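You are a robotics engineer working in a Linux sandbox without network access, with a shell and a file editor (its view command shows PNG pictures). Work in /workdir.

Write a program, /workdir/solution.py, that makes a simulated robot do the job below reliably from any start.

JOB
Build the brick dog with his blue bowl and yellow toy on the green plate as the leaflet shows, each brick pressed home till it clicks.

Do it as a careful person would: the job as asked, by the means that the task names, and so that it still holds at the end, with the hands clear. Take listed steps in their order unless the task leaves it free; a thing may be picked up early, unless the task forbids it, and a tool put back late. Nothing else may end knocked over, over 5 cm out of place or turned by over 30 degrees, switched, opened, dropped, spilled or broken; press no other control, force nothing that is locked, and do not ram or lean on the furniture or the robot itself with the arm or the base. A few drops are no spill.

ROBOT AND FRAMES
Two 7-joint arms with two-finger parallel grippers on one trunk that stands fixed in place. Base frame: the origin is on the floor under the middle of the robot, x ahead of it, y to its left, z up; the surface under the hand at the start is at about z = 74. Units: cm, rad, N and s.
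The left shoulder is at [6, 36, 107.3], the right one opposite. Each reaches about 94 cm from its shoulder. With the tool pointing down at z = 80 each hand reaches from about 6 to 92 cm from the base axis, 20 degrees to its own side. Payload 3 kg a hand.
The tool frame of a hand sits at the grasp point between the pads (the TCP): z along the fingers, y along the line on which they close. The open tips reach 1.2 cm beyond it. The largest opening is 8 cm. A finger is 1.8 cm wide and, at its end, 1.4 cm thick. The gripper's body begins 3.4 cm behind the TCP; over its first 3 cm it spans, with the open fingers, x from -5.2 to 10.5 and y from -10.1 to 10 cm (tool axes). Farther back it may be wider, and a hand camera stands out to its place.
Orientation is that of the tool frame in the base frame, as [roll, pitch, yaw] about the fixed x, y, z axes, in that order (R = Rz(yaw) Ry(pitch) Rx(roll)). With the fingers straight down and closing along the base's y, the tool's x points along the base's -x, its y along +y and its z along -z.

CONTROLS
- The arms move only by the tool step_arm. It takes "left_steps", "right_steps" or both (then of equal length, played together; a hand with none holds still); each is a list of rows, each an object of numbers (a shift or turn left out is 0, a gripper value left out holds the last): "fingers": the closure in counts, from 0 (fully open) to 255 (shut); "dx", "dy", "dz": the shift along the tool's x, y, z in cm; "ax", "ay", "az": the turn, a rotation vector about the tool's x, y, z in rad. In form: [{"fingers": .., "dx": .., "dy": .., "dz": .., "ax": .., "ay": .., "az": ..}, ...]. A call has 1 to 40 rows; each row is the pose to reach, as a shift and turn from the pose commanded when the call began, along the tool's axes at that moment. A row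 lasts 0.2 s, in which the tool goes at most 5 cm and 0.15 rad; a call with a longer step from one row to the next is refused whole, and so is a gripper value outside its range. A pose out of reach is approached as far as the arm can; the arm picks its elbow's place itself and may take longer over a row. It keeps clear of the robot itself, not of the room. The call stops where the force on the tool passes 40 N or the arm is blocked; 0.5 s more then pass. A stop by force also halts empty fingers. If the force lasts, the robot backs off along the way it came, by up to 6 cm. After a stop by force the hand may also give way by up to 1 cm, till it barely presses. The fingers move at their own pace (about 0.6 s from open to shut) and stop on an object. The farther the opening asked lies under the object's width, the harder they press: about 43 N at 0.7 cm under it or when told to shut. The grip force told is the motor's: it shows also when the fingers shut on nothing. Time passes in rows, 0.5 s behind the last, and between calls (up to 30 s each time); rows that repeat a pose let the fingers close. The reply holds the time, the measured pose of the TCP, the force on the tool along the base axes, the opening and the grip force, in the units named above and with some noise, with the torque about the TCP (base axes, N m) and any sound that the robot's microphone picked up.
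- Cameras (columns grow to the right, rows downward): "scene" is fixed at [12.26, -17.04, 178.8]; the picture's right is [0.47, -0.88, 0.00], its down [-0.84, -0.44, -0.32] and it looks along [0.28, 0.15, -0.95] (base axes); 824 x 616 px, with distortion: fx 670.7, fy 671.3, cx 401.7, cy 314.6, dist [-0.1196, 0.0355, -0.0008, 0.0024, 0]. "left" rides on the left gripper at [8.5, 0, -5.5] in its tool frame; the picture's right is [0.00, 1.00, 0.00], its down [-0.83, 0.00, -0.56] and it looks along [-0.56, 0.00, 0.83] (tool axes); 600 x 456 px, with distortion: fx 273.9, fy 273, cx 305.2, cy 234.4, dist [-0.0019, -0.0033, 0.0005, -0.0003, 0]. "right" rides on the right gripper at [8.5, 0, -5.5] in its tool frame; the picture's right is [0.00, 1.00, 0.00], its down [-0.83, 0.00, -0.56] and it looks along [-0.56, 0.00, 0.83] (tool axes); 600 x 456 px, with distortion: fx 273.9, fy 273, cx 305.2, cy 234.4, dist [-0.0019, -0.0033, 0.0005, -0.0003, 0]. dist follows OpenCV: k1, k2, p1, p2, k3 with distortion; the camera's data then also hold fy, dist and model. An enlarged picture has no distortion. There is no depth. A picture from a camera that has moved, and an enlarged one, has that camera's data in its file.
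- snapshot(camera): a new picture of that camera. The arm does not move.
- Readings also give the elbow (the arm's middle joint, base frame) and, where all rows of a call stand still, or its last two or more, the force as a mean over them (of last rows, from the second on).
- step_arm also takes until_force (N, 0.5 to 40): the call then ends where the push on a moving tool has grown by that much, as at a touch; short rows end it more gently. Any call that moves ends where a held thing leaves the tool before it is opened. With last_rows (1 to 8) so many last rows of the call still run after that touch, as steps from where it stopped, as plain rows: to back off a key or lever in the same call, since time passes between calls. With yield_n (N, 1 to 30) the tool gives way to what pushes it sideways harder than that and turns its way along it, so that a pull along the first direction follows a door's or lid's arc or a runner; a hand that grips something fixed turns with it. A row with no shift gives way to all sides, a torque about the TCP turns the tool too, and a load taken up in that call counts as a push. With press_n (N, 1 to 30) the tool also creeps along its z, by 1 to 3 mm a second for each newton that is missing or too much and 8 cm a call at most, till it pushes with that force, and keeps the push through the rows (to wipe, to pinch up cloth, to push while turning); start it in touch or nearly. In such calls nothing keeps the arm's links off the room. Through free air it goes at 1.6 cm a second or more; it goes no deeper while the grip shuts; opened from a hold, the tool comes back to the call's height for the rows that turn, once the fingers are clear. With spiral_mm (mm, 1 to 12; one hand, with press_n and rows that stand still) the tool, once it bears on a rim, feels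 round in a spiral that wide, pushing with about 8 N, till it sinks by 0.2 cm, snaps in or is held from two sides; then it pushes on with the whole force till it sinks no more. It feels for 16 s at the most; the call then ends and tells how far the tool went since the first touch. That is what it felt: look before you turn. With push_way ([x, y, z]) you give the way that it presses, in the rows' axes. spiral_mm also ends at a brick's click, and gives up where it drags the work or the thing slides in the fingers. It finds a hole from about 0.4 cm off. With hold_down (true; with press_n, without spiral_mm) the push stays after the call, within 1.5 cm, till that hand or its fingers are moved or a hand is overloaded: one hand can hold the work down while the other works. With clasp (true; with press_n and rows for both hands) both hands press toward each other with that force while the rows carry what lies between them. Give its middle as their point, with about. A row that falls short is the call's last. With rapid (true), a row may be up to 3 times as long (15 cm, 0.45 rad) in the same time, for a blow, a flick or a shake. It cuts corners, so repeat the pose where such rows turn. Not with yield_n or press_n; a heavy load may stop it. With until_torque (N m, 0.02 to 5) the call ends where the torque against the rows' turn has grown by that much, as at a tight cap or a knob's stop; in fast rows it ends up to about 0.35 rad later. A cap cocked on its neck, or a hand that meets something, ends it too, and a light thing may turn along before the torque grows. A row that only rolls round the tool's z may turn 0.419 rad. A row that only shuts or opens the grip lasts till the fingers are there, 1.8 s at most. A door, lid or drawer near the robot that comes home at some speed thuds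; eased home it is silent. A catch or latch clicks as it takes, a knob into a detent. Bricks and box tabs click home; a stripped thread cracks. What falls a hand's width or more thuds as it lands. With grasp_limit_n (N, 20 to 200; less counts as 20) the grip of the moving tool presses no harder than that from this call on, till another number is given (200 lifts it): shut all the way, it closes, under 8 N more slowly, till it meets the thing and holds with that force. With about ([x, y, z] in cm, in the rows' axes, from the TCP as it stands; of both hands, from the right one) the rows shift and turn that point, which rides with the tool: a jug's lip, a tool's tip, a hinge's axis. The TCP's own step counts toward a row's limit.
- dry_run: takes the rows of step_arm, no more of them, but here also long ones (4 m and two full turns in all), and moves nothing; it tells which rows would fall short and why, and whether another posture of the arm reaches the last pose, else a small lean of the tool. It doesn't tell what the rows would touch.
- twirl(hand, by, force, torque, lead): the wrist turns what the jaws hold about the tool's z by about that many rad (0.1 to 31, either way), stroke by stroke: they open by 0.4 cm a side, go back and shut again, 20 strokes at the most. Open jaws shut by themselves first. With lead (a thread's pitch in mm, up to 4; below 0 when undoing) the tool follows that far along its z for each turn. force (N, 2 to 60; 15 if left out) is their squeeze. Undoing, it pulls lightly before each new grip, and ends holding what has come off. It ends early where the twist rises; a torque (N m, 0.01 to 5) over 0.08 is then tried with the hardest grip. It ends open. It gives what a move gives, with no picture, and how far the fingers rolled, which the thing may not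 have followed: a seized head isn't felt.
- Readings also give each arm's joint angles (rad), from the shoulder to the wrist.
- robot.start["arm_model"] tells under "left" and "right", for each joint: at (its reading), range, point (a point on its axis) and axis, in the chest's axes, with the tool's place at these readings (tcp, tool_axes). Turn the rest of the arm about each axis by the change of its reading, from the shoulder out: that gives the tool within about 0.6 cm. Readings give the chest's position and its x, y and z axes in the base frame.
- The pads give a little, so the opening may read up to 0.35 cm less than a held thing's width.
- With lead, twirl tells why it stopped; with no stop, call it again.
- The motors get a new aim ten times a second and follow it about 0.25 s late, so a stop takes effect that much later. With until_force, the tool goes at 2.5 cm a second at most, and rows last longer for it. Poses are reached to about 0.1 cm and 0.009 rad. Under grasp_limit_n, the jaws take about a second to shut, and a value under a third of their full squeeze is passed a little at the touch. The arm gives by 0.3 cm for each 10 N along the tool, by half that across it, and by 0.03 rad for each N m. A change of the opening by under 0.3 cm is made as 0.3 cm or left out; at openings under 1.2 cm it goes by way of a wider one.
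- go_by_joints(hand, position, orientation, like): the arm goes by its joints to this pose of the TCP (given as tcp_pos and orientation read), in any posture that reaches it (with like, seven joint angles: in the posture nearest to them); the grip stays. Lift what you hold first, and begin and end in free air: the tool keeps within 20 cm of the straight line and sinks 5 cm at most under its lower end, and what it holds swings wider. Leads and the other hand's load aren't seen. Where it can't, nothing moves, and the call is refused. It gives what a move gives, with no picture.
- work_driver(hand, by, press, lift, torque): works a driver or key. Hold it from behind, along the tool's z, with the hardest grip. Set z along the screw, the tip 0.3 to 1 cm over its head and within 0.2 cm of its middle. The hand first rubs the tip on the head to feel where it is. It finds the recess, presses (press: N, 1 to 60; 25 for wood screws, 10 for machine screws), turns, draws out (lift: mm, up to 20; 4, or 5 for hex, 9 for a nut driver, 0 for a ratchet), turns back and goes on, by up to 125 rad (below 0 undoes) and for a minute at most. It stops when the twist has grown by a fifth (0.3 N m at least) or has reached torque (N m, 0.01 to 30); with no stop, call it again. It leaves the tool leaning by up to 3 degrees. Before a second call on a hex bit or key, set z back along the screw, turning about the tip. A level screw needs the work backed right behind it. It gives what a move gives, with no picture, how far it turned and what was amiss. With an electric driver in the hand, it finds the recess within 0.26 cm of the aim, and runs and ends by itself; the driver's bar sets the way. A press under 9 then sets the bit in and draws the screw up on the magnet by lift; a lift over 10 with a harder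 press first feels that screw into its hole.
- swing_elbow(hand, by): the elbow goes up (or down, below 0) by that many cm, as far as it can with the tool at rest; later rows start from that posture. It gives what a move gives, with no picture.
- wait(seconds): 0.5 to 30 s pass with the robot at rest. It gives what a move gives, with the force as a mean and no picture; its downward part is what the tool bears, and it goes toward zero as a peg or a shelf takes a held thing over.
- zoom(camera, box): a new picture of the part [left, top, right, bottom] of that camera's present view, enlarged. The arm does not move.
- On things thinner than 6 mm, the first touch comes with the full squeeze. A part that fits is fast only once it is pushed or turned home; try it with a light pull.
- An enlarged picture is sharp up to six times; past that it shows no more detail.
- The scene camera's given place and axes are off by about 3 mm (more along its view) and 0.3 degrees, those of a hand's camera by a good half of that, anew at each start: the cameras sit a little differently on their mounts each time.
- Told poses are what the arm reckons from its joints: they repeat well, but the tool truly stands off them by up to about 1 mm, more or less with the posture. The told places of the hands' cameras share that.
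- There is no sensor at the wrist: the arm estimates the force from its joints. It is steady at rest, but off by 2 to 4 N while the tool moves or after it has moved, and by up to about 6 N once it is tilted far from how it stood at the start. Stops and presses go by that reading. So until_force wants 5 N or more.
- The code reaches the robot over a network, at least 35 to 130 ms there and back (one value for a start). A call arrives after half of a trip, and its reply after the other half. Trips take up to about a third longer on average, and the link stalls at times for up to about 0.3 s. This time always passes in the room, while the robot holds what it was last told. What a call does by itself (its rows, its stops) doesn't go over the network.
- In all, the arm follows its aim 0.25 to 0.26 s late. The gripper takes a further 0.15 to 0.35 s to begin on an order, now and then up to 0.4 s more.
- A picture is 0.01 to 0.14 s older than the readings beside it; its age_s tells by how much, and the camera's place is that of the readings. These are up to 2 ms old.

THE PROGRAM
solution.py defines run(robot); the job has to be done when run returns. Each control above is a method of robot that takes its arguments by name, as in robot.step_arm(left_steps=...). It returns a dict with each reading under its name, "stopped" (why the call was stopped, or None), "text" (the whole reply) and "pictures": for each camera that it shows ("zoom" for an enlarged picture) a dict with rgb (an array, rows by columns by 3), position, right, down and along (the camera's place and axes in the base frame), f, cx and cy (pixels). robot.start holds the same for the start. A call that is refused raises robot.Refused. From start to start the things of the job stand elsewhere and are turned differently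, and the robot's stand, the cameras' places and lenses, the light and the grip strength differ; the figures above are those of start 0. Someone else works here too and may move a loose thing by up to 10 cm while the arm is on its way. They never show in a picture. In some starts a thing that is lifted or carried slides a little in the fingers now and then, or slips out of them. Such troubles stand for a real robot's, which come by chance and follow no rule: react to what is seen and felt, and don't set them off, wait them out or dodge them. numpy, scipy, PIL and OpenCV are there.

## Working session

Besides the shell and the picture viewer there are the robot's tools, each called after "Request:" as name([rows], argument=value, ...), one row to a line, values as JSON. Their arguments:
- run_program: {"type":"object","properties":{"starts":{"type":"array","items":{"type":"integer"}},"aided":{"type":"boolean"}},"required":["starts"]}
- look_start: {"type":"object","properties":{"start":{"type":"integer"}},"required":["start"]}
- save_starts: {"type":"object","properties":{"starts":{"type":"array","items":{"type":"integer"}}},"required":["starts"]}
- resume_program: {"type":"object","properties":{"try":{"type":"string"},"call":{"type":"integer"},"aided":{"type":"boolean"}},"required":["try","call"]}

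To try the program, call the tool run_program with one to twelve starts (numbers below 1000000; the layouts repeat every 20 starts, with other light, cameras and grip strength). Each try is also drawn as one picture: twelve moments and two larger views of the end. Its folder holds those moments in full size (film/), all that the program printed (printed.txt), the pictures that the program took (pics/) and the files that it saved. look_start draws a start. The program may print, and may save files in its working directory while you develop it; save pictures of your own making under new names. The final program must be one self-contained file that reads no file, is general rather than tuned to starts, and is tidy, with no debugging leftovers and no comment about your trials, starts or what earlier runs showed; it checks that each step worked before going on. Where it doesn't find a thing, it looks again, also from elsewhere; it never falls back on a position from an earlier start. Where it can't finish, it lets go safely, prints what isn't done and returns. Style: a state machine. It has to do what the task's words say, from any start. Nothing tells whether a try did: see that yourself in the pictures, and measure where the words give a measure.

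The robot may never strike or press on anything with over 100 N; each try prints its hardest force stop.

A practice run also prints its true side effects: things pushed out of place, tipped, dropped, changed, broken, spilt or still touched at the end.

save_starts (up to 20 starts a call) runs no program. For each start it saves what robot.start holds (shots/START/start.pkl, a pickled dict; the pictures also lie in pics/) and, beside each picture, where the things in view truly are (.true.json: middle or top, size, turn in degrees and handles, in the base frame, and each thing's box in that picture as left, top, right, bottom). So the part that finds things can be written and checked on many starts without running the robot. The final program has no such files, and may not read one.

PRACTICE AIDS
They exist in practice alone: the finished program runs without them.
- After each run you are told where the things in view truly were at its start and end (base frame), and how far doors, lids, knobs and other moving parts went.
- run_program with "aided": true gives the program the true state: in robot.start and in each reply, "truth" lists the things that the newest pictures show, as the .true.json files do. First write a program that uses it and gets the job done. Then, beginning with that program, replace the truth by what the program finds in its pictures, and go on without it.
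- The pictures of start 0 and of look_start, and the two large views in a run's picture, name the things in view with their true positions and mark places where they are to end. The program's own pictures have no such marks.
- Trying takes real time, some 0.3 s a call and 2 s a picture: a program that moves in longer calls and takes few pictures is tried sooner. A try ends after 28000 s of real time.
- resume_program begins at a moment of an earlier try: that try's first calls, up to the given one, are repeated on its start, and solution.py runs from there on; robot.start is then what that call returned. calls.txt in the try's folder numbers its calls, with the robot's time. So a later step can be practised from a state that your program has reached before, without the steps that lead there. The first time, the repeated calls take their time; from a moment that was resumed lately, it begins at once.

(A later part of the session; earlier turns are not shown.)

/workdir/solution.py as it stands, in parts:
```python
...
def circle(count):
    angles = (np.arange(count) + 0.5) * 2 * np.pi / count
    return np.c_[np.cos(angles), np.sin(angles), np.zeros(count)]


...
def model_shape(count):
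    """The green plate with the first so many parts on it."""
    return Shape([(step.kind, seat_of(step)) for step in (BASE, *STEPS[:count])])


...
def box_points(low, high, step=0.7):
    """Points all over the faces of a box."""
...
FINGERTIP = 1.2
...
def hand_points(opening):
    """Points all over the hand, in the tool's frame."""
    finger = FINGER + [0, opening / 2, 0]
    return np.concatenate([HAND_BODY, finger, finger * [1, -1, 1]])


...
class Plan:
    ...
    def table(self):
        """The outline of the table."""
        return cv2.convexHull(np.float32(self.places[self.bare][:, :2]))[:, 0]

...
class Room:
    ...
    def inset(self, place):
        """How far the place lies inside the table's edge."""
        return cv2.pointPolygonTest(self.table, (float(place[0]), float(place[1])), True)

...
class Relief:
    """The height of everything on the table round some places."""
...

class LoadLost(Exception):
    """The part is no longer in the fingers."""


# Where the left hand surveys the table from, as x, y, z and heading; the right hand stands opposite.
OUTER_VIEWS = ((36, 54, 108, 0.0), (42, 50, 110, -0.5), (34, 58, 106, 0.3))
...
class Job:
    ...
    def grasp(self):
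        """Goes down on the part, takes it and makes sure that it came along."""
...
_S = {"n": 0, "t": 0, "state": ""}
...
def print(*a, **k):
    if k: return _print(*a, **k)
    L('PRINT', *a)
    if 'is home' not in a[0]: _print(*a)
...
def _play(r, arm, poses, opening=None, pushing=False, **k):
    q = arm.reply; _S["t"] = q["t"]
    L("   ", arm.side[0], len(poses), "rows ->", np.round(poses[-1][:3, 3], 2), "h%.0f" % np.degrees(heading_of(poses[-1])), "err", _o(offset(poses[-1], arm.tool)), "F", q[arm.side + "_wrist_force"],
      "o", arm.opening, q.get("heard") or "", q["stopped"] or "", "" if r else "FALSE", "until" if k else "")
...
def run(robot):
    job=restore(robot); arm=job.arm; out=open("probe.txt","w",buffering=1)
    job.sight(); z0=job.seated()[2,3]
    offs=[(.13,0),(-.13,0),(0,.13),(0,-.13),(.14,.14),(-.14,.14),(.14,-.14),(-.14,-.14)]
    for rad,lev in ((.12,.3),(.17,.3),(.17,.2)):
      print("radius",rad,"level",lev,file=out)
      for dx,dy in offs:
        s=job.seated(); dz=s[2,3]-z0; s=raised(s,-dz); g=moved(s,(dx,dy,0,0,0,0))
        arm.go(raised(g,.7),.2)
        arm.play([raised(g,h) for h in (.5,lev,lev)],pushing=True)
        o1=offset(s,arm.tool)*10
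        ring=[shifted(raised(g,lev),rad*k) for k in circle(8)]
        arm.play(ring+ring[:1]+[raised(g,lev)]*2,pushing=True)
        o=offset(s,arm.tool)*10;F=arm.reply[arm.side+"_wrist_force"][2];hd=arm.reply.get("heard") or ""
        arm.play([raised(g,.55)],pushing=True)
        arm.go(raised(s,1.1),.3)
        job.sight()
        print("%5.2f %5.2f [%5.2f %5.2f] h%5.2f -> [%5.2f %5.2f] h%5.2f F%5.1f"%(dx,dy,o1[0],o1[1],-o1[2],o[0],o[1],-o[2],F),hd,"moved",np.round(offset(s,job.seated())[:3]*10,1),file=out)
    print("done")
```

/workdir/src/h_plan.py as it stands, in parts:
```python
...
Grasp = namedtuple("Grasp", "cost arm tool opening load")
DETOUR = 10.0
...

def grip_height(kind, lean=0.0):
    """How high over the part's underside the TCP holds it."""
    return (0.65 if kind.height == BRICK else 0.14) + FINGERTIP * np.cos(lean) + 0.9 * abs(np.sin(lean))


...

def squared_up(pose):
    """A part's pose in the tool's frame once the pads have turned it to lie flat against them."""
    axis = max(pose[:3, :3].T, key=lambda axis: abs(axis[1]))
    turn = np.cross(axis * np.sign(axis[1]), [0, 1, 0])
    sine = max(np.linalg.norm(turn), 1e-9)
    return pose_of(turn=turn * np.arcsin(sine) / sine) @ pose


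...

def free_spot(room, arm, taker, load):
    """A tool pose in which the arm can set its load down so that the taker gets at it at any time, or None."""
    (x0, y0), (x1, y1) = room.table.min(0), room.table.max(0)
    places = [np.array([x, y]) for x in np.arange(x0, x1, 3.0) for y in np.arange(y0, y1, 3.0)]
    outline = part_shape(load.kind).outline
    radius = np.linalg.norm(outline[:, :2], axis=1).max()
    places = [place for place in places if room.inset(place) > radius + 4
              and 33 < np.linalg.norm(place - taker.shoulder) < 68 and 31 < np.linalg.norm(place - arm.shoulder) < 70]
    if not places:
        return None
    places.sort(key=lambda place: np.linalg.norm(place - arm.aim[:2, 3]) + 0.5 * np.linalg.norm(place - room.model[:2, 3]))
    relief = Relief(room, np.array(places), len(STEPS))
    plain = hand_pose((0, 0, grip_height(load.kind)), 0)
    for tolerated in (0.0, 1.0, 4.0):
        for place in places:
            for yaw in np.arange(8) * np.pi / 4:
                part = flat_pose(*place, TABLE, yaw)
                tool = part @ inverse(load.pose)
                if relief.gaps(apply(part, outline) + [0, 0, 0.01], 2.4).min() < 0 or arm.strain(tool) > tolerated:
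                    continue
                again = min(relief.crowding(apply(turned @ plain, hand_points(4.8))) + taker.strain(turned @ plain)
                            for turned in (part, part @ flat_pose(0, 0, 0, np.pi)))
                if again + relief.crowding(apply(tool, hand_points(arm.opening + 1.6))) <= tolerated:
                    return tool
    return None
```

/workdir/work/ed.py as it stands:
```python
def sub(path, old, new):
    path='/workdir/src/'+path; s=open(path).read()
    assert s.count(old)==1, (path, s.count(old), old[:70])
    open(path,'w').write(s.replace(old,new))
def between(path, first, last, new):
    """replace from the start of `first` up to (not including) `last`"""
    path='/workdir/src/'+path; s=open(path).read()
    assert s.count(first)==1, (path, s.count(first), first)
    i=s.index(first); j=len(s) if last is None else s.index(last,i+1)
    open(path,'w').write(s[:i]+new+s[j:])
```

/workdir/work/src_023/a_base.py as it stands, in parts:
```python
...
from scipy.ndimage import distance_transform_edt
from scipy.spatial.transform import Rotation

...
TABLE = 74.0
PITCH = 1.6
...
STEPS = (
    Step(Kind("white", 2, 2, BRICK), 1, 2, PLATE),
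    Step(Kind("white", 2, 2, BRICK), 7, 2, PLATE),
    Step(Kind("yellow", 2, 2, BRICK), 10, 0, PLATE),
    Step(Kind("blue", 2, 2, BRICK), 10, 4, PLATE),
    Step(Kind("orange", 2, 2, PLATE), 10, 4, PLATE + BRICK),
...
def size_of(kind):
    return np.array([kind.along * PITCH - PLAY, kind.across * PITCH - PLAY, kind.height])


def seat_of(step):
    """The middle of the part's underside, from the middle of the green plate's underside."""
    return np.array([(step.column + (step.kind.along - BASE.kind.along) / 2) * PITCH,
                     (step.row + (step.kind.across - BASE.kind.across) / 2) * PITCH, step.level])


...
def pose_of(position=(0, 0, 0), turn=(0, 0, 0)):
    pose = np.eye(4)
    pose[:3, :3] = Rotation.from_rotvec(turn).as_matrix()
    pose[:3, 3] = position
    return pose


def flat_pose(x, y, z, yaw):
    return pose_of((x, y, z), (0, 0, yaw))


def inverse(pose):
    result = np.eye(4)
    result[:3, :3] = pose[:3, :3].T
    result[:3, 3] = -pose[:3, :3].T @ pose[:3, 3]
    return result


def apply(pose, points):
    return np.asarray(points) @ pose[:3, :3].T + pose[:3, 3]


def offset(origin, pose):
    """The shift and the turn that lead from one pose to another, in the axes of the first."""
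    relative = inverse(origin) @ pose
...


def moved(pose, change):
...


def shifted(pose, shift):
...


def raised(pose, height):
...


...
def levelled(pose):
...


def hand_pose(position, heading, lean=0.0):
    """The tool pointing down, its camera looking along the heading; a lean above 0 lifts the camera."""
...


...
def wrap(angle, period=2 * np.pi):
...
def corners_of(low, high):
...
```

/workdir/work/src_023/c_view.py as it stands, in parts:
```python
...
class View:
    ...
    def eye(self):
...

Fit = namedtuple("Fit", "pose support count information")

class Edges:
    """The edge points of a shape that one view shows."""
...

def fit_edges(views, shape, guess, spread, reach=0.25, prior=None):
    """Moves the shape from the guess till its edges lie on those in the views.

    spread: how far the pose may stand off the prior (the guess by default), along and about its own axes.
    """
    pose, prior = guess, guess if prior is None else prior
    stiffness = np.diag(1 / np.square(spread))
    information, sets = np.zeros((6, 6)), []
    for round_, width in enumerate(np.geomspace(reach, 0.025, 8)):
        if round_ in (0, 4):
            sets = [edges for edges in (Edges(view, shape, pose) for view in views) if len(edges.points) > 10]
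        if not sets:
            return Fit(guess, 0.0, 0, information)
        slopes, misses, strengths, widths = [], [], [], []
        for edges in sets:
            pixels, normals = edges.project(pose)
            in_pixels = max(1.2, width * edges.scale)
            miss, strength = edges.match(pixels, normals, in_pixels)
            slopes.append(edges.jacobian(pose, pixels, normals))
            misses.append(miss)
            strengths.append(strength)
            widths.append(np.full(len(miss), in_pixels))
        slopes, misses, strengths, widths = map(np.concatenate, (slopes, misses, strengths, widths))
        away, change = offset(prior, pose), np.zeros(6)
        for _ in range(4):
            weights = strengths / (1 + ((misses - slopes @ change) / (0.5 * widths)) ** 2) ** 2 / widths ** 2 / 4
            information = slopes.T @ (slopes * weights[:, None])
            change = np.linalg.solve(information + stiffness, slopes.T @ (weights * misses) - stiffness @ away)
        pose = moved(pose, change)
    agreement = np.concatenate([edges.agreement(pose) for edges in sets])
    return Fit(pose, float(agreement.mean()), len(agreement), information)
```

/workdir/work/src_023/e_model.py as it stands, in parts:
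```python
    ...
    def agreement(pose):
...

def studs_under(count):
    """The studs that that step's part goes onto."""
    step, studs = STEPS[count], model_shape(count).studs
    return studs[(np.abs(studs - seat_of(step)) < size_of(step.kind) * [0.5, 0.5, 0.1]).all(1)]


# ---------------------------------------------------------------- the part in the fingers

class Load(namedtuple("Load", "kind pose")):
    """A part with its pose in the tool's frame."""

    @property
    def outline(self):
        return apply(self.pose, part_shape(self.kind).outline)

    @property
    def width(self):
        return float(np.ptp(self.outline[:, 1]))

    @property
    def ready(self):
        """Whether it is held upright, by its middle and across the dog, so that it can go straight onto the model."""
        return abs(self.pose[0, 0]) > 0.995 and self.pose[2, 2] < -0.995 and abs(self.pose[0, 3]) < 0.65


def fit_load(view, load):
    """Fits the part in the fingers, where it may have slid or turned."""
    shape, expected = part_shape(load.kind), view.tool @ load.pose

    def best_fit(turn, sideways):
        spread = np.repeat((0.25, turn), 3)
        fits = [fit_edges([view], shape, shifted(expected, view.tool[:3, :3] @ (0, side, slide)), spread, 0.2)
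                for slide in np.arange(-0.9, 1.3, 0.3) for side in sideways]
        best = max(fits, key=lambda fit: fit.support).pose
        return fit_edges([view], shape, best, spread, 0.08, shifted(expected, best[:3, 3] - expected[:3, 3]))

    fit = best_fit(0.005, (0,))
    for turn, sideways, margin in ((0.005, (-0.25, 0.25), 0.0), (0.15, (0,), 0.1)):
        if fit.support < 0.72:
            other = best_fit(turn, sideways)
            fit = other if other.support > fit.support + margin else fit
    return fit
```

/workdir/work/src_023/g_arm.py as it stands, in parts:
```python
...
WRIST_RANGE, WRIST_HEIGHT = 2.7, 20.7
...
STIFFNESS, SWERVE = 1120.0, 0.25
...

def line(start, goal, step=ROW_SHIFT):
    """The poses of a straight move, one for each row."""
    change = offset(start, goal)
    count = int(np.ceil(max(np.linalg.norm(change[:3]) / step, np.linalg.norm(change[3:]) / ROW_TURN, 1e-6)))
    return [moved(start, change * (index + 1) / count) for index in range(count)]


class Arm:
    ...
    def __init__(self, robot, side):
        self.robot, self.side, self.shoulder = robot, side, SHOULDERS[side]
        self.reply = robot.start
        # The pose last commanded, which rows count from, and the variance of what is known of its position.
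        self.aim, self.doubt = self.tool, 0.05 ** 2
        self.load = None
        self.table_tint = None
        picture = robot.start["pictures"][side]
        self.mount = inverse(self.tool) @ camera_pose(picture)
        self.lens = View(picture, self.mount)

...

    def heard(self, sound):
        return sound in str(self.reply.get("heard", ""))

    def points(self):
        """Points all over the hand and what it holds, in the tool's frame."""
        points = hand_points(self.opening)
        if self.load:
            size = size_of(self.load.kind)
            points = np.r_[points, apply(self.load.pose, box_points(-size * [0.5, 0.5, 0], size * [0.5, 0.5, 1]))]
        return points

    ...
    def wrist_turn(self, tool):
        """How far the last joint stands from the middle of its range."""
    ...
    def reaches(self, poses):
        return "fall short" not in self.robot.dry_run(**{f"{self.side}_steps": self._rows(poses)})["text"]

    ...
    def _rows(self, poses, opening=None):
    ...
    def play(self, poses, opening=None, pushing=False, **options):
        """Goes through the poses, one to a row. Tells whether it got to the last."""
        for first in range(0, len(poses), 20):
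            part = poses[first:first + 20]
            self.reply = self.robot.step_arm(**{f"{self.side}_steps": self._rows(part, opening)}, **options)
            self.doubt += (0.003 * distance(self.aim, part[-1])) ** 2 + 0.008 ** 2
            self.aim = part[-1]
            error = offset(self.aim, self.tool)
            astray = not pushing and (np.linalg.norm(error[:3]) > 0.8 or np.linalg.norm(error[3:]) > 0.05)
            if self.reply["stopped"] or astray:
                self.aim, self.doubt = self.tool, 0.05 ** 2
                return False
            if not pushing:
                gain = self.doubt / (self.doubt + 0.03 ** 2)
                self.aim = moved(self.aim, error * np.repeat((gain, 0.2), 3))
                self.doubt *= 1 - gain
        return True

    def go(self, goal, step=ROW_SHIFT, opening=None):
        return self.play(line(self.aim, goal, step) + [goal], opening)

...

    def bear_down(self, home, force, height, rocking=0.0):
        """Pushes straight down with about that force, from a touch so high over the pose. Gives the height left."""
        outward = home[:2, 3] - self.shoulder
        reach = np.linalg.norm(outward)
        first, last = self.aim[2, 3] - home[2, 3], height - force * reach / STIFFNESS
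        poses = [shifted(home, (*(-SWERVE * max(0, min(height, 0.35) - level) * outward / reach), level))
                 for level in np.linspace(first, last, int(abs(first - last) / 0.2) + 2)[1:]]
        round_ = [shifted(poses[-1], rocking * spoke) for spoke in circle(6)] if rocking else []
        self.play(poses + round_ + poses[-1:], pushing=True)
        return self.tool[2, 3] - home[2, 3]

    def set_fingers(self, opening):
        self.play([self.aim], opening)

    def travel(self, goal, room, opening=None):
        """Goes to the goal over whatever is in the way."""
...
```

```bash
cd /workdir/work && python - <<'EOF'
from ed import *
# ---- model / view
sub('c_view.py','def fit_edges(views, shape, guess, spread, reach=0.25, prior=None):','def fit_edges(views, shape, guess, spread, reach=0.25, prior=None, owners=None):')
sub('c_view.py','(Edges(view, shape, pose) for view in views)','(Edges(view, shape, pose, owners) for view in views)')
sub('c_view.py','''Fit = namedtuple("Fit", "pose support count information")''','''Fit = namedtuple("Fit", "pose support")''')
sub('c_view.py','''    information, sets = np.zeros((6, 6)), []
''','''    sets = []
''')
sub('c_view.py','return Fit(guess, 0.0, 0, information)','return Fit(guess, 0.0)')
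sub('c_view.py','''    agreement = np.concatenate([edges.agreement(pose) for edges in sets])
    return Fit(pose, float(agreement.mean()), len(agreement), information)''','''    return Fit(pose, float(np.concatenate([edges.agreement(pose) for edges in sets]).mean()))''')
sub('a_base.py','''def seat_of(step):''','''def box_of(kind):
    """The lowest and the highest corner of a part, without its studs."""
    return size_of(kind) * [-0.5, -0.5, 0], size_of(kind) * [0.5, 0.5, 1]


def seat_of(step):''')
sub('e_model.py','''def studs_under(count):''','''def has_risen(view, pose, count, place, height):
    """Whether the view shows the model's parts under that place lifted by so much."""
    shape, local = model_shape(count), apply(inverse(pose), place)
    gaps = [np.linalg.norm(np.clip(local, low, high) - local) for low, high in shape.boxes]
    owners = np.flatnonzero(np.array(gaps) < min(gaps) + 0.3)
    stayed, risen = (fit_edges([view], shape, raised(pose, rise), np.repeat((0.1, 0.03), 3), 0.12, owners=owners).support
                     for rise in (0, height))
    return risen > stayed + 0.1


def studs_under(count):''')
sub('e_model.py','''# ---------------------------------------------------------------- the part in the fingers

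''','''# ---------------------------------------------------------------- the part in the fingers

# How far the hand can lean either way close over the table.
LEANS = (-0.42, 0.8)


''')
sub('e_model.py','''

def fit_load(''','''
    @property
    def upside_down(self):
        return self.pose[2, 2] > 0.9

    @property
    def tilt_left(self):
        """How far it still tilts when the hand leans as far as it can to bring the studs up."""
        lean = np.clip(np.arctan2(self.pose[0, 2], -self.pose[2, 2]), *LEANS)
        return np.arccos(np.clip((hand_pose((0, 0, 0), 0, lean) @ self.pose)[2, 2], -1, 1))

    @property
    def rights_itself(self):
        return self.tilt_left < 0.5

    def resting(self):
        """The tool's pose for setting it down at the origin: so that it ends upright, or else flat on a face."""
        axis = self.pose[:3, 2 if abs(self.pose[1, 2]) < 0.7 else 0]
        lean = np.arctan2(axis[0], -axis[2])
        if not self.rights_itself:
            lean = np.mean(LEANS) + wrap(lean - np.mean(LEANS), np.pi / 2)
        tool = hand_pose((0, 0, 0), 0, np.clip(lean, *LEANS))
        outline = apply(tool, self.outline)
        return shifted(tool, -np.r_[outline[:, :2].mean(0), outline[:, 2].min()])


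def fit_load(''')
# ---- arm
sub('g_arm.py','''def line(start, goal''','''class LoadLost(Exception):
    """The part is no longer in the fingers."""


def line(start, goal''')
sub('g_arm.py','''        self.load = None
        self.table_tint = None
''','''        self.load = self.table_tint = None
        self.sounds = ""
''')
sub('g_arm.py','''    def heard(self, sound):
        return sound in str(self.reply.get("heard", ""))

''','')
sub('g_arm.py','''            size = size_of(self.load.kind)
            points = np.r_[points, apply(self.load.pose, box_points(-size * [0.5, 0.5, 0], size * [0.5, 0.5, 1]))]
''','''            points = np.r_[points, apply(self.load.pose, box_points(*box_of(self.load.kind)))]
''')
sub('g_arm.py','''            self.doubt += (0.003''','''            self.sounds += str(self.reply.get("heard") or "")
            self.doubt += (0.003''')
sub('g_arm.py','''            if self.reply["stopped"] or astray:
                self.aim, self.doubt = self.tool, 0.05 ** 2
                return False
''','''            failed = self.reply["stopped"] or astray
            if failed:
                self.aim, self.doubt = self.tool, 0.05 ** 2
            if self.load and opening is None:
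                self._check_grip()
            if failed:
                return False
''')
sub('g_arm.py','''    def go(self, goal''','''    def _check_grip(self):
        if "left the tool" in str(self.reply["stopped"]) and self.opening > 0.5:
            self.reply = self.robot.wait(seconds=1.0)
        if self.opening <= 0.5:
            kind, self.load = self.load.kind, None
            raise LoadLost(kind)

    def go(self, goal''')
between('g_arm.py','    def bear_down(','    def set_fingers','''    def circle_lightly(self, home):
        """Rests the load on the studs and moves it round a little, so that it finds its way onto them."""
        self.play([raised(home, height) for height in (0.5, 0.25, 0.25)], pushing=True)
        light = raised(home, self.height_over(home) - 0.1)
        ring = [shifted(light, 0.14 * spoke) for spoke in circle(8)]
        self.play(ring + ring[:1] + [light] * 2, pushing=True)

    def bear_down(self, home, force, height):
        """Pushes straight down with about that force, from a touch so high over the pose."""
        outward = home[:2, 3] - self.shoulder
        reach = np.linalg.norm(outward)
        first, last = self.aim[2, 3] - home[2, 3], height - force * reach / STIFFNESS
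        poses = [shifted(home, (*(-SWERVE * max(0, min(height, 0.35) - level) * outward / reach), level))
                 for level in np.linspace(first, last, int(abs(first - last) / 0.2) + 2)[1:]]
        self.play(poses + poses[-1:], pushing=True)

''')
sub('g_arm.py','''    def points(self):''','''    def height_over(self, pose):
        return self.tool[2, 3] - pose[2, 3]

    def points(self):''')
# ---- plan
between('h_plan.py','def grip_height(','def squared_up','''def grip(kind, pose, closing, skew=0.0, lean=0.0, slide=0.0, shy=0.0):
    """The tool's pose for taking a part with the pads closing along that direction.

    slide: how far from the part's middle; shy: the share of the part's height by which the fingers stay back.
    """
    turn = flat_pose(0, 0, 0, np.arctan2(-closing[0], closing[1]) + skew) @ pose_of(turn=(np.arcsin(closing[2]), 0, 0))
    lengthwise = max(pose[:3, :3].T, key=lambda axis: abs(axis @ turn[:3, 0]))
    centre = apply(pose, (0, 0, kind.height / 2)) + slide * lengthwise
    floor = apply(pose, corners_of(*box_of(kind)))[:, 2].min()
    back = max(0.9, FINGERTIP + (floor + 0.14 + 0.9 * abs(np.sin(lean)) - centre[2]) / np.cos(lean))
    return shifted(turn @ hand_pose((0, 0, 0), 0, lean), centre) @ pose_of((0, 0, -back - shy * kind.height))


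def grips(kind, pose, variety):
    """Ways to hold a part, each with a cost, the tool's pose and the load.

    variety: 0 for straight across the dog alone; 1 for askew, leaning, by an end or crosswise too; 2 for all there is.
    """
    end = (kind.along - 2) * PITCH / 2
    skews = (0,) if kind.along > 3 else (0, -0.3, 0.3, -0.55, 0.55, -0.78, 0.78)[:(1, 5, 7)[variety]]
    leans = (0, 0.3, -0.25, 0.55, *LEANS)[:(1, 4, 6)[variety]]
    slides = (0, -end / 2, end / 2, -end, end)[:(1, 5, 5)[variety]] if kind.along > 3 else (0, -0.7, 0.7)[:(1, 1, 3)[variety]]
    shies = (0, 0.2, 0.4)[:(1, 1, 3)[variety]]
    square = kind.along == kind.across
    for axis, sign in product((1, 0, 2) if variety or square else (1,), (1, -1)):
        closing = sign * pose[:3, axis]
        if abs(closing[2]) < 0.5 and size_of(kind)[axis] < 7:
            part = pose @ flat_pose(0, 0, 0, np.pi / 2) if square and axis == 0 else pose
            for skew, lean, slide, shy in product(skews, leans, slides if axis or kind.along < 4 else (0,), shies):
                tool = grip(kind, pose, closing, skew, lean, slide, shy)
                load = Load(kind, inverse(tool) @ part)
                detours = 0 if load.ready else 1 + 0.6 * load.tilt_left if load.rights_itself else 2 if load.upside_down else 4
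                if load.outline[:, 2].min() > -3.0:
                    yield DETOUR * detours + 14 * abs(skew) + 8 * abs(lean) + 0.3 * abs(slide) + 8 * shy, tool, load


def grasps(room, arms, thing, built, variety):
    """The ways for these arms to take a part from among the other things, the best first."""
    pose = levelled(thing.pose) if thing.upright else thing.pose
    relief = Relief(room, pose[:3, 3], built, [thing])
    found = []
    for cost, tool, load in sorted(grips(thing.kind, pose, variety), key=lambda way: way[0]):
        if len(found) > 7 and cost > found[7].cost:
            break
        strains = [arm.strain(tool) for arm in arms]
        if min(strains) < np.inf:
            crowding, opening = min((relief.crowding(apply(tool, hand_points(load.width + spare))) + more, load.width + spare)
                                    for spare, more in ((1.6, 0), (0.8, 0.7)) if load.width + spare <= 8.05 or more)
            found += [Grasp(cost + crowding + strain, arm, tool, opening, load)
                      for arm, strain in zip(arms, strains) if crowding + strain < np.inf and opening <= 8]
            found.sort(key=lambda grasp: grasp.cost)
    return found


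''')
between('h_plan.py','def free_spot(',None,'''def free_spot(room, arm, taker, refused):
    """A tool pose in which the arm can set its load down so that the taker gets at it at any time, or None."""
    load, resting = arm.load, arm.load.resting()
    (x0, y0), (x1, y1) = room.table.min(0), room.table.max(0)
    places = [np.array([x, y]) for x in np.arange(x0, x1, 3.0) for y in np.arange(y0, y1, 3.0)]
    radius = np.linalg.norm(size_of(load.kind)[:2]) / 2
    places = [place for place in places if room.inset(place) > radius + 4
              and 33 < np.linalg.norm(place - taker.shoulder) < 68 and 31 < np.linalg.norm(place - arm.shoulder) < 70]
    if not places:
        return None
    places.sort(key=lambda place: np.linalg.norm(place - arm.aim[:2, 3]) + 0.5 * np.linalg.norm(place - room.model[:2, 3]))
    relief = Relief(room, np.array(places), len(STEPS))
    for tolerated, place, heading in product((0.0, 1.0, 4.0), places, np.arange(8) * np.pi / 4):
        tool = flat_pose(*place, TABLE, heading) @ resting
        if arm.strain(tool) > tolerated or relief.gaps(apply(tool, load.outline), 2.4).min() < -0.01 or refused(arm, tool):
            continue
        part = levelled(tool @ load.pose)
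        again = min(relief.crowding(apply(next_, hand_points(4.8))) + taker.strain(next_)
                    for next_ in (grip(load.kind, part, sign * part[:3, 1]) for sign in (1, -1)))
        if again + relief.crowding(apply(tool, hand_points(min(8.0, arm.opening + 1.6)))) <= tolerated:
            return tool
    return None


# Where the hands meet to pass a part, and how far apart they start.
MEETING, APART = np.array([44.0, 0.0, 106.0]), 7.0


def hanging(arm, tool):
    """The pose, pointing down, from which the arm tips its hand up to point across at the other one."""
    side = np.sign(arm.shoulder[1])
    return shifted(pose_of(turn=(side * np.pi / 2, 0, 0)) @ shifted(tool, -tool[:3, 3]), MEETING + [0, side * 19, -2])


def handovers(giver, taker):
    """Ways to pass an upside-down load, the best first: the giver's pose and the taker's grasp from the other side."""
    kind, found = giver.load.kind, []
    givers_hand = KDTree(apply(inverse(giver.load.pose), hand_points(min(8.0, giver.opening + 1.6))))
    across = pose_of(turn=(-np.sign(giver.shoulder[1]) * np.pi / 2, 0, 0))
    for cost, held, load in grips(kind, np.eye(4), 1):
        if cost < DETOUR + 1.5 and all(givers_hand.query(apply(held, hand_points(load.width + spare)))[0].min() > 0.45
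                                       for spare in (0, 1.6)):
            for heading in np.arange(16) * np.pi / 8:
                give = shifted(across @ hand_pose((0, 0, 0), heading), MEETING)
                take = give @ giver.load.pose @ held
                turns = [abs(arm.wrist_turn(hanging(arm, tool))) for arm, tool in ((giver, give), (taker, take))]
                if max(turns) < WRIST_RANGE:
                    found.append((give, Grasp(cost + max(turns), taker, take, min(8.0, load.width + 1.6), load)))
    return sorted(found, key=lambda way: way[1].cost)


''')
sub('a_base.py','from scipy.spatial.transform','from scipy.spatial import KDTree\nfrom scipy.spatial.transform')
EOF
cat > x6.py <<'EOF'
def run(robot):
    job=Job(robot); _S["job"]=job; _S["state"]="X"; out=open("probe.txt","w",buffering=1)
    for arm in job.arms:
        side=np.sign(arm.shoulder[1])
        across = pose_of(turn=(-side * np.pi / 2, 0, 0))
        arm.travel(hand_pose((36,side*54,108),0),job.room)
    for arm in job.arms:
        side=np.sign(arm.shoulder[1])
        across = pose_of(turn=(-side * np.pi / 2, 0, 0))
        for k in range(-7,9,2):
            h=k*np.pi/8
            give=shifted(across@hand_pose((0,0,0),h),MEETING); st=hanging(arm,give)
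            if arm.strain(st)==np.inf: print(arm.side,k,"strain",file=out); continue
            ok=arm.travel(st,job.room)
            back=moved(give,(0,0,-APART,0,0,0))
            t=robot.dry_run(**{arm.side+"_steps":arm._rows(line(st,back)+[give])})["text"]
            print(arm.side,k,ok,"turn %.1f"%arm.wrist_turn(st),t[:150].replace("\n"," "),file=out)
            if "fall short" not in t:
                ok=arm.play(line(st,back)+line(back,give)+[give])
                print("    ",ok,np.round(offset(give,arm.tool),3),arm.reply[arm.side+"_joint angles"],arm.reply[arm.side+"_elbow"],arm.reply[arm.side+"_wrist_force"],file=out)
                ok=arm.play(line(arm.aim,back)+line(back,st)+[st])
                print("      back",ok,arm.reply[arm.side+"_joint angles"],file=out)
        arm.travel(hand_pose((36,side*54,108),0),job.room)
    print("done")
EOF
cd /workdir && ./build.sh && cat work/x6.py >> solution.py && python -c "import solution"; rm -f log.txt
```

```text
1981 solution.py
```

Request:
run_program(starts=[0])

```text
start 0: the program ran to its end; ended at 174 s after 66 calls; force stops 0; side effects: none; picture: runs/024_start0/film.png
truly, at the start (base frame, cm): green base plate middle [41.6, -19.8, 74.5], turned 94.0 degrees; white two-by-two brick middle [30.9, -26.1, 75.2], turned 114.0 degrees; white two-by-two brick middle [56.5, 4.5, 75.2], turned -66.0 degrees; blue two-by-two brick middle [35.7, -35.5, 75.2], turned -54.0 degrees; yellow two-by-two brick middle [33.8, 7.5, 75.2], turned 35.0 degrees; brown two-by-eight building plate middle [30.3, -14.6, 74.5], turned -77.0 degrees; orange two-by-two building plate middle [46.5, 36.8, 74.5], turned -29.0 degrees; brown two-by-four brick middle [52.7, -41.0, 75.2],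 turned -22.0 degrees; white two-by-two brick middle [51.1, -16.7, 75.2], turned 38.0 degrees; brown two-by-two brick middle [51.8, 28.8, 75.2], turned -171.0 degrees; black two-by-two building plate middle [30.4, 38.4, 74.5], turned -2.0 degrees; red two-by-two building plate middle [69.3, -21.3, 74.5], turned -107.0 degrees; brown one-by-two brick middle [36.9, 15.8, 75.2], turned 15.0 degrees; beige two-by-three brick middle [55.3, 12.1, 75.2], turned 47.0 degrees; white one-by-two building plate middle [63.8, -30.5, 74.5], turned 99.0 degrees; black one-by-two building plate middle [56.4, 21.2, 74.5], turned 36.0 degrees
truly, at the end (base frame, cm): green base plate middle [41.6, -19.8, 74.5], turned 94.0 degrees; white two-by-two brick middle [30.9, -26.1, 75.2], turned 114.0 degrees; white two-by-two brick middle [56.5, 4.5, 75.2], turned -66.0 degrees; blue two-by-two brick middle [35.7, -35.5, 75.2], turned -54.0 degrees; yellow two-by-two brick middle [33.8, 7.5, 75.2], turned 35.0 degrees; brown two-by-eight building plate middle [30.3, -14.6, 74.5], turned -77.0 degrees; orange two-by-two building plate middle [46.5, 36.8, 74.5], turned -29.0 degrees; brown two-by-four brick middle [52.7, -41.0, 75.2], turned -22.0 degrees; white two-by-two brick middle [51.1, -16.7, 75.2], turned 38.0 degrees; brown two-by-two brick middle [51.8, 28.8, 75.2], turned -171.0 degrees; black two-by-two building plate middle [30.4, 38.4, 74.5], turned -2.0 degrees; red two-by-two building plate middle [69.3, -21.3, 74.5], turned -107.0 degrees; brown one-by-two brick middle [36.9, 15.8, 75.2], turned 15.0 degrees; beige two-by-three brick middle [55.3, 12.1, 75.2], turned 47.0 degrees; white one-by-two building plate middle [63.8, -30.5, 74.5], turned 99.0 degrees; black one-by-two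 building plate middle [56.4, 21.2, 74.5], turned 36.0 degrees
done
```

```bash
cd /workdir && cut -c1-230 runs/024_start0/probe.txt
```

```text
left -7 True turn -1.5 every row is in reach
     True [-0.02 -0.05  0.05 -0.   -0.   -0.  ] [2.098, -1.417, -1.433, 2.566, 1.089, 0.072, -3.639] [28.72, 58.69, 113.19] [1.2, -1.1, -2.0]
      back True [0.855, -0.396, -0.421, 2.534, -0.195, 0.981, -2.173]
left -5 True turn -0.7 every row is in reach
     True [-0.04 -0.09  0.01  0.   -0.   -0.  ] [2.025, -0.813, -1.468, 2.513, 1.607, 0.609, -3.079] [23.21, 52.5, 129.61] [2.5, -2.4, -0.8]
      back True [0.712, -0.377, -0.284, 2.538, -0.126, 0.965, -1.445]
left -3 True turn 0.0 every row is in reach
     True [0.01 0.03 0.05 0.   0.   0.  ] [1.51, -0.082, -1.066, 2.538, 1.897, 1.255, -2.178] [13.31, 35.09, 139.1] [2.6, -2.2, -1.7]
      back True [0.592, -0.368, -0.164, 2.538, -0.072, 0.969, -0.7]
left -1 True turn 0.8 every row is in reach
     True [0.01 0.04 0.01 0.   0.   0.  ] [1.117, -0.051, -0.681, 2.541, 1.911, 1.293, -1.379] [12.8, 33.9, 139.2] [2.6, -2.7, -2.1]
      back True [0.489, -0.36, -0.066, 2.536, -0.026, 0.967, 0.052]
left 1 True turn 1.6 every row is in reach
     True [ 0.03 -0.01 -0.    0.   -0.   -0.  ] [0.922, -0.049, -0.485, 2.545, 1.918, 1.297, -0.588] [12.49, 33.8, 139.2] [2.6, -2.0, -1.4]
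      back True [0.4, -0.361, 0.019, 2.534, 0.007, 0.967, 0.806]
left 3 True turn 2.4 every row is in reach
     True [-0.01 -0.02 -0.05  0.   -0.    0.  ] [0.785, -0.044, -0.351, 2.545, 1.922, 1.304, 0.195] [12.49, 33.5, 139.2] [1.9, -2.1, -2.0]
      back True [0.312, -0.365, 0.106, 2.541, 0.047, 0.96, 1.56]
left 5 strain
left 7 True turn -2.3 every row is in reach
     True [-0.01  0.07  0.04  0.   -0.    0.  ] [2.086, -1.599, -1.644, 2.667, -0.22, -0.04, -3.393] [28.71, 59.41, 105.79] [1.9, -0.7, -1.0]
      back True [1.335, -0.56, -0.867, 2.517, -0.482, 1.059, -2.73]
right -7 True turn 2.3 every row is in reach
     True [ 0.01 -0.03 -0.02 -0.    0.   -0.  ] [2.086, -1.597, -1.63, 2.672, -0.145, -0.047, -3.456] [28.7, -59.43, 106.0] [-0.5, -2.6, 1.2]
      back True [1.283, -0.532, -0.82, 2.519, -0.438, 1.045, -2.766]
right -5 strain
right -3 True turn -2.4 every row is in reach
     True [-0.07 -0.03  0.01  0.    0.   -0.  ] [1.155, -0.049, -0.721, 2.541, 1.911, 1.295, 0.187] [12.9, -33.9, 139.18] [2.2, -2.0, 0.5]
      back True [0.489, -0.361, -0.066, 2.534, -0.028, 0.97, 1.623]
right -1 True turn -1.6 every row is in reach
     True [ 0.   -0.02  0.03 -0.    0.   -0.  ] [1.758, -0.147, -1.306, 2.534, 1.868, 1.199, -0.621] [14.3, -37.0, 138.9] [-0.9, -0.6, -1.0]
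      back True [0.609, -0.365, -0.18, 2.534, -0.086, 0.972, 0.885]
right 1 True turn -0.8 every row is in reach
     True [ 0.07  0.05  0.07 -0.01 -0.   -0.  ] [2.051, -0.97, -1.459, 2.512, 1.534, 0.468, -1.513] [25.1, -54.9, 125.91] [-0.3, -1.4, 1.0]
      back True [0.723, -0.375, -0.293, 2.532, -0.131, 0.976, 0.133]
right 3 True turn -0.0 every row is in reach
     True [-0.07  0.03 -0.13  0.   -0.   -0.  ] [2.094, -1.475, -1.44, 2.594, 0.932, 0.024, -1.951] [28.68, -59.09, 111.39] [2.0, -0.9, -1.5]
      back True [0.834, -0.391, -0.4, 2.534, -0.175, 0.979, -0.614]
right 5 True turn 0.7 every row is in reach
     True [ 0.06  0.04  0.03 -0.    0.   -0.  ] [2.093, -1.541, -1.496, 2.642, 0.538, -0.026, -2.423] [28.92, -59.2, 108.81] [0.0, -1.4, -1.0]
      back True [0.935, -0.412, -0.496, 2.534, -0.234, 0.984, -1.354]
right 7 True turn 1.5 every row is in reach
     True [-0.07  0.03  0.08  0.   -0.   -0.  ] [2.089, -1.571, -1.546, 2.667, 0.26, -0.045, -2.99] [28.81, -59.4, 107.48] [-0.5, 0.0, 0.3]
      back True [1.058, -0.438, -0.613, 2.525, -0.295, 1.004, -2.094]
```

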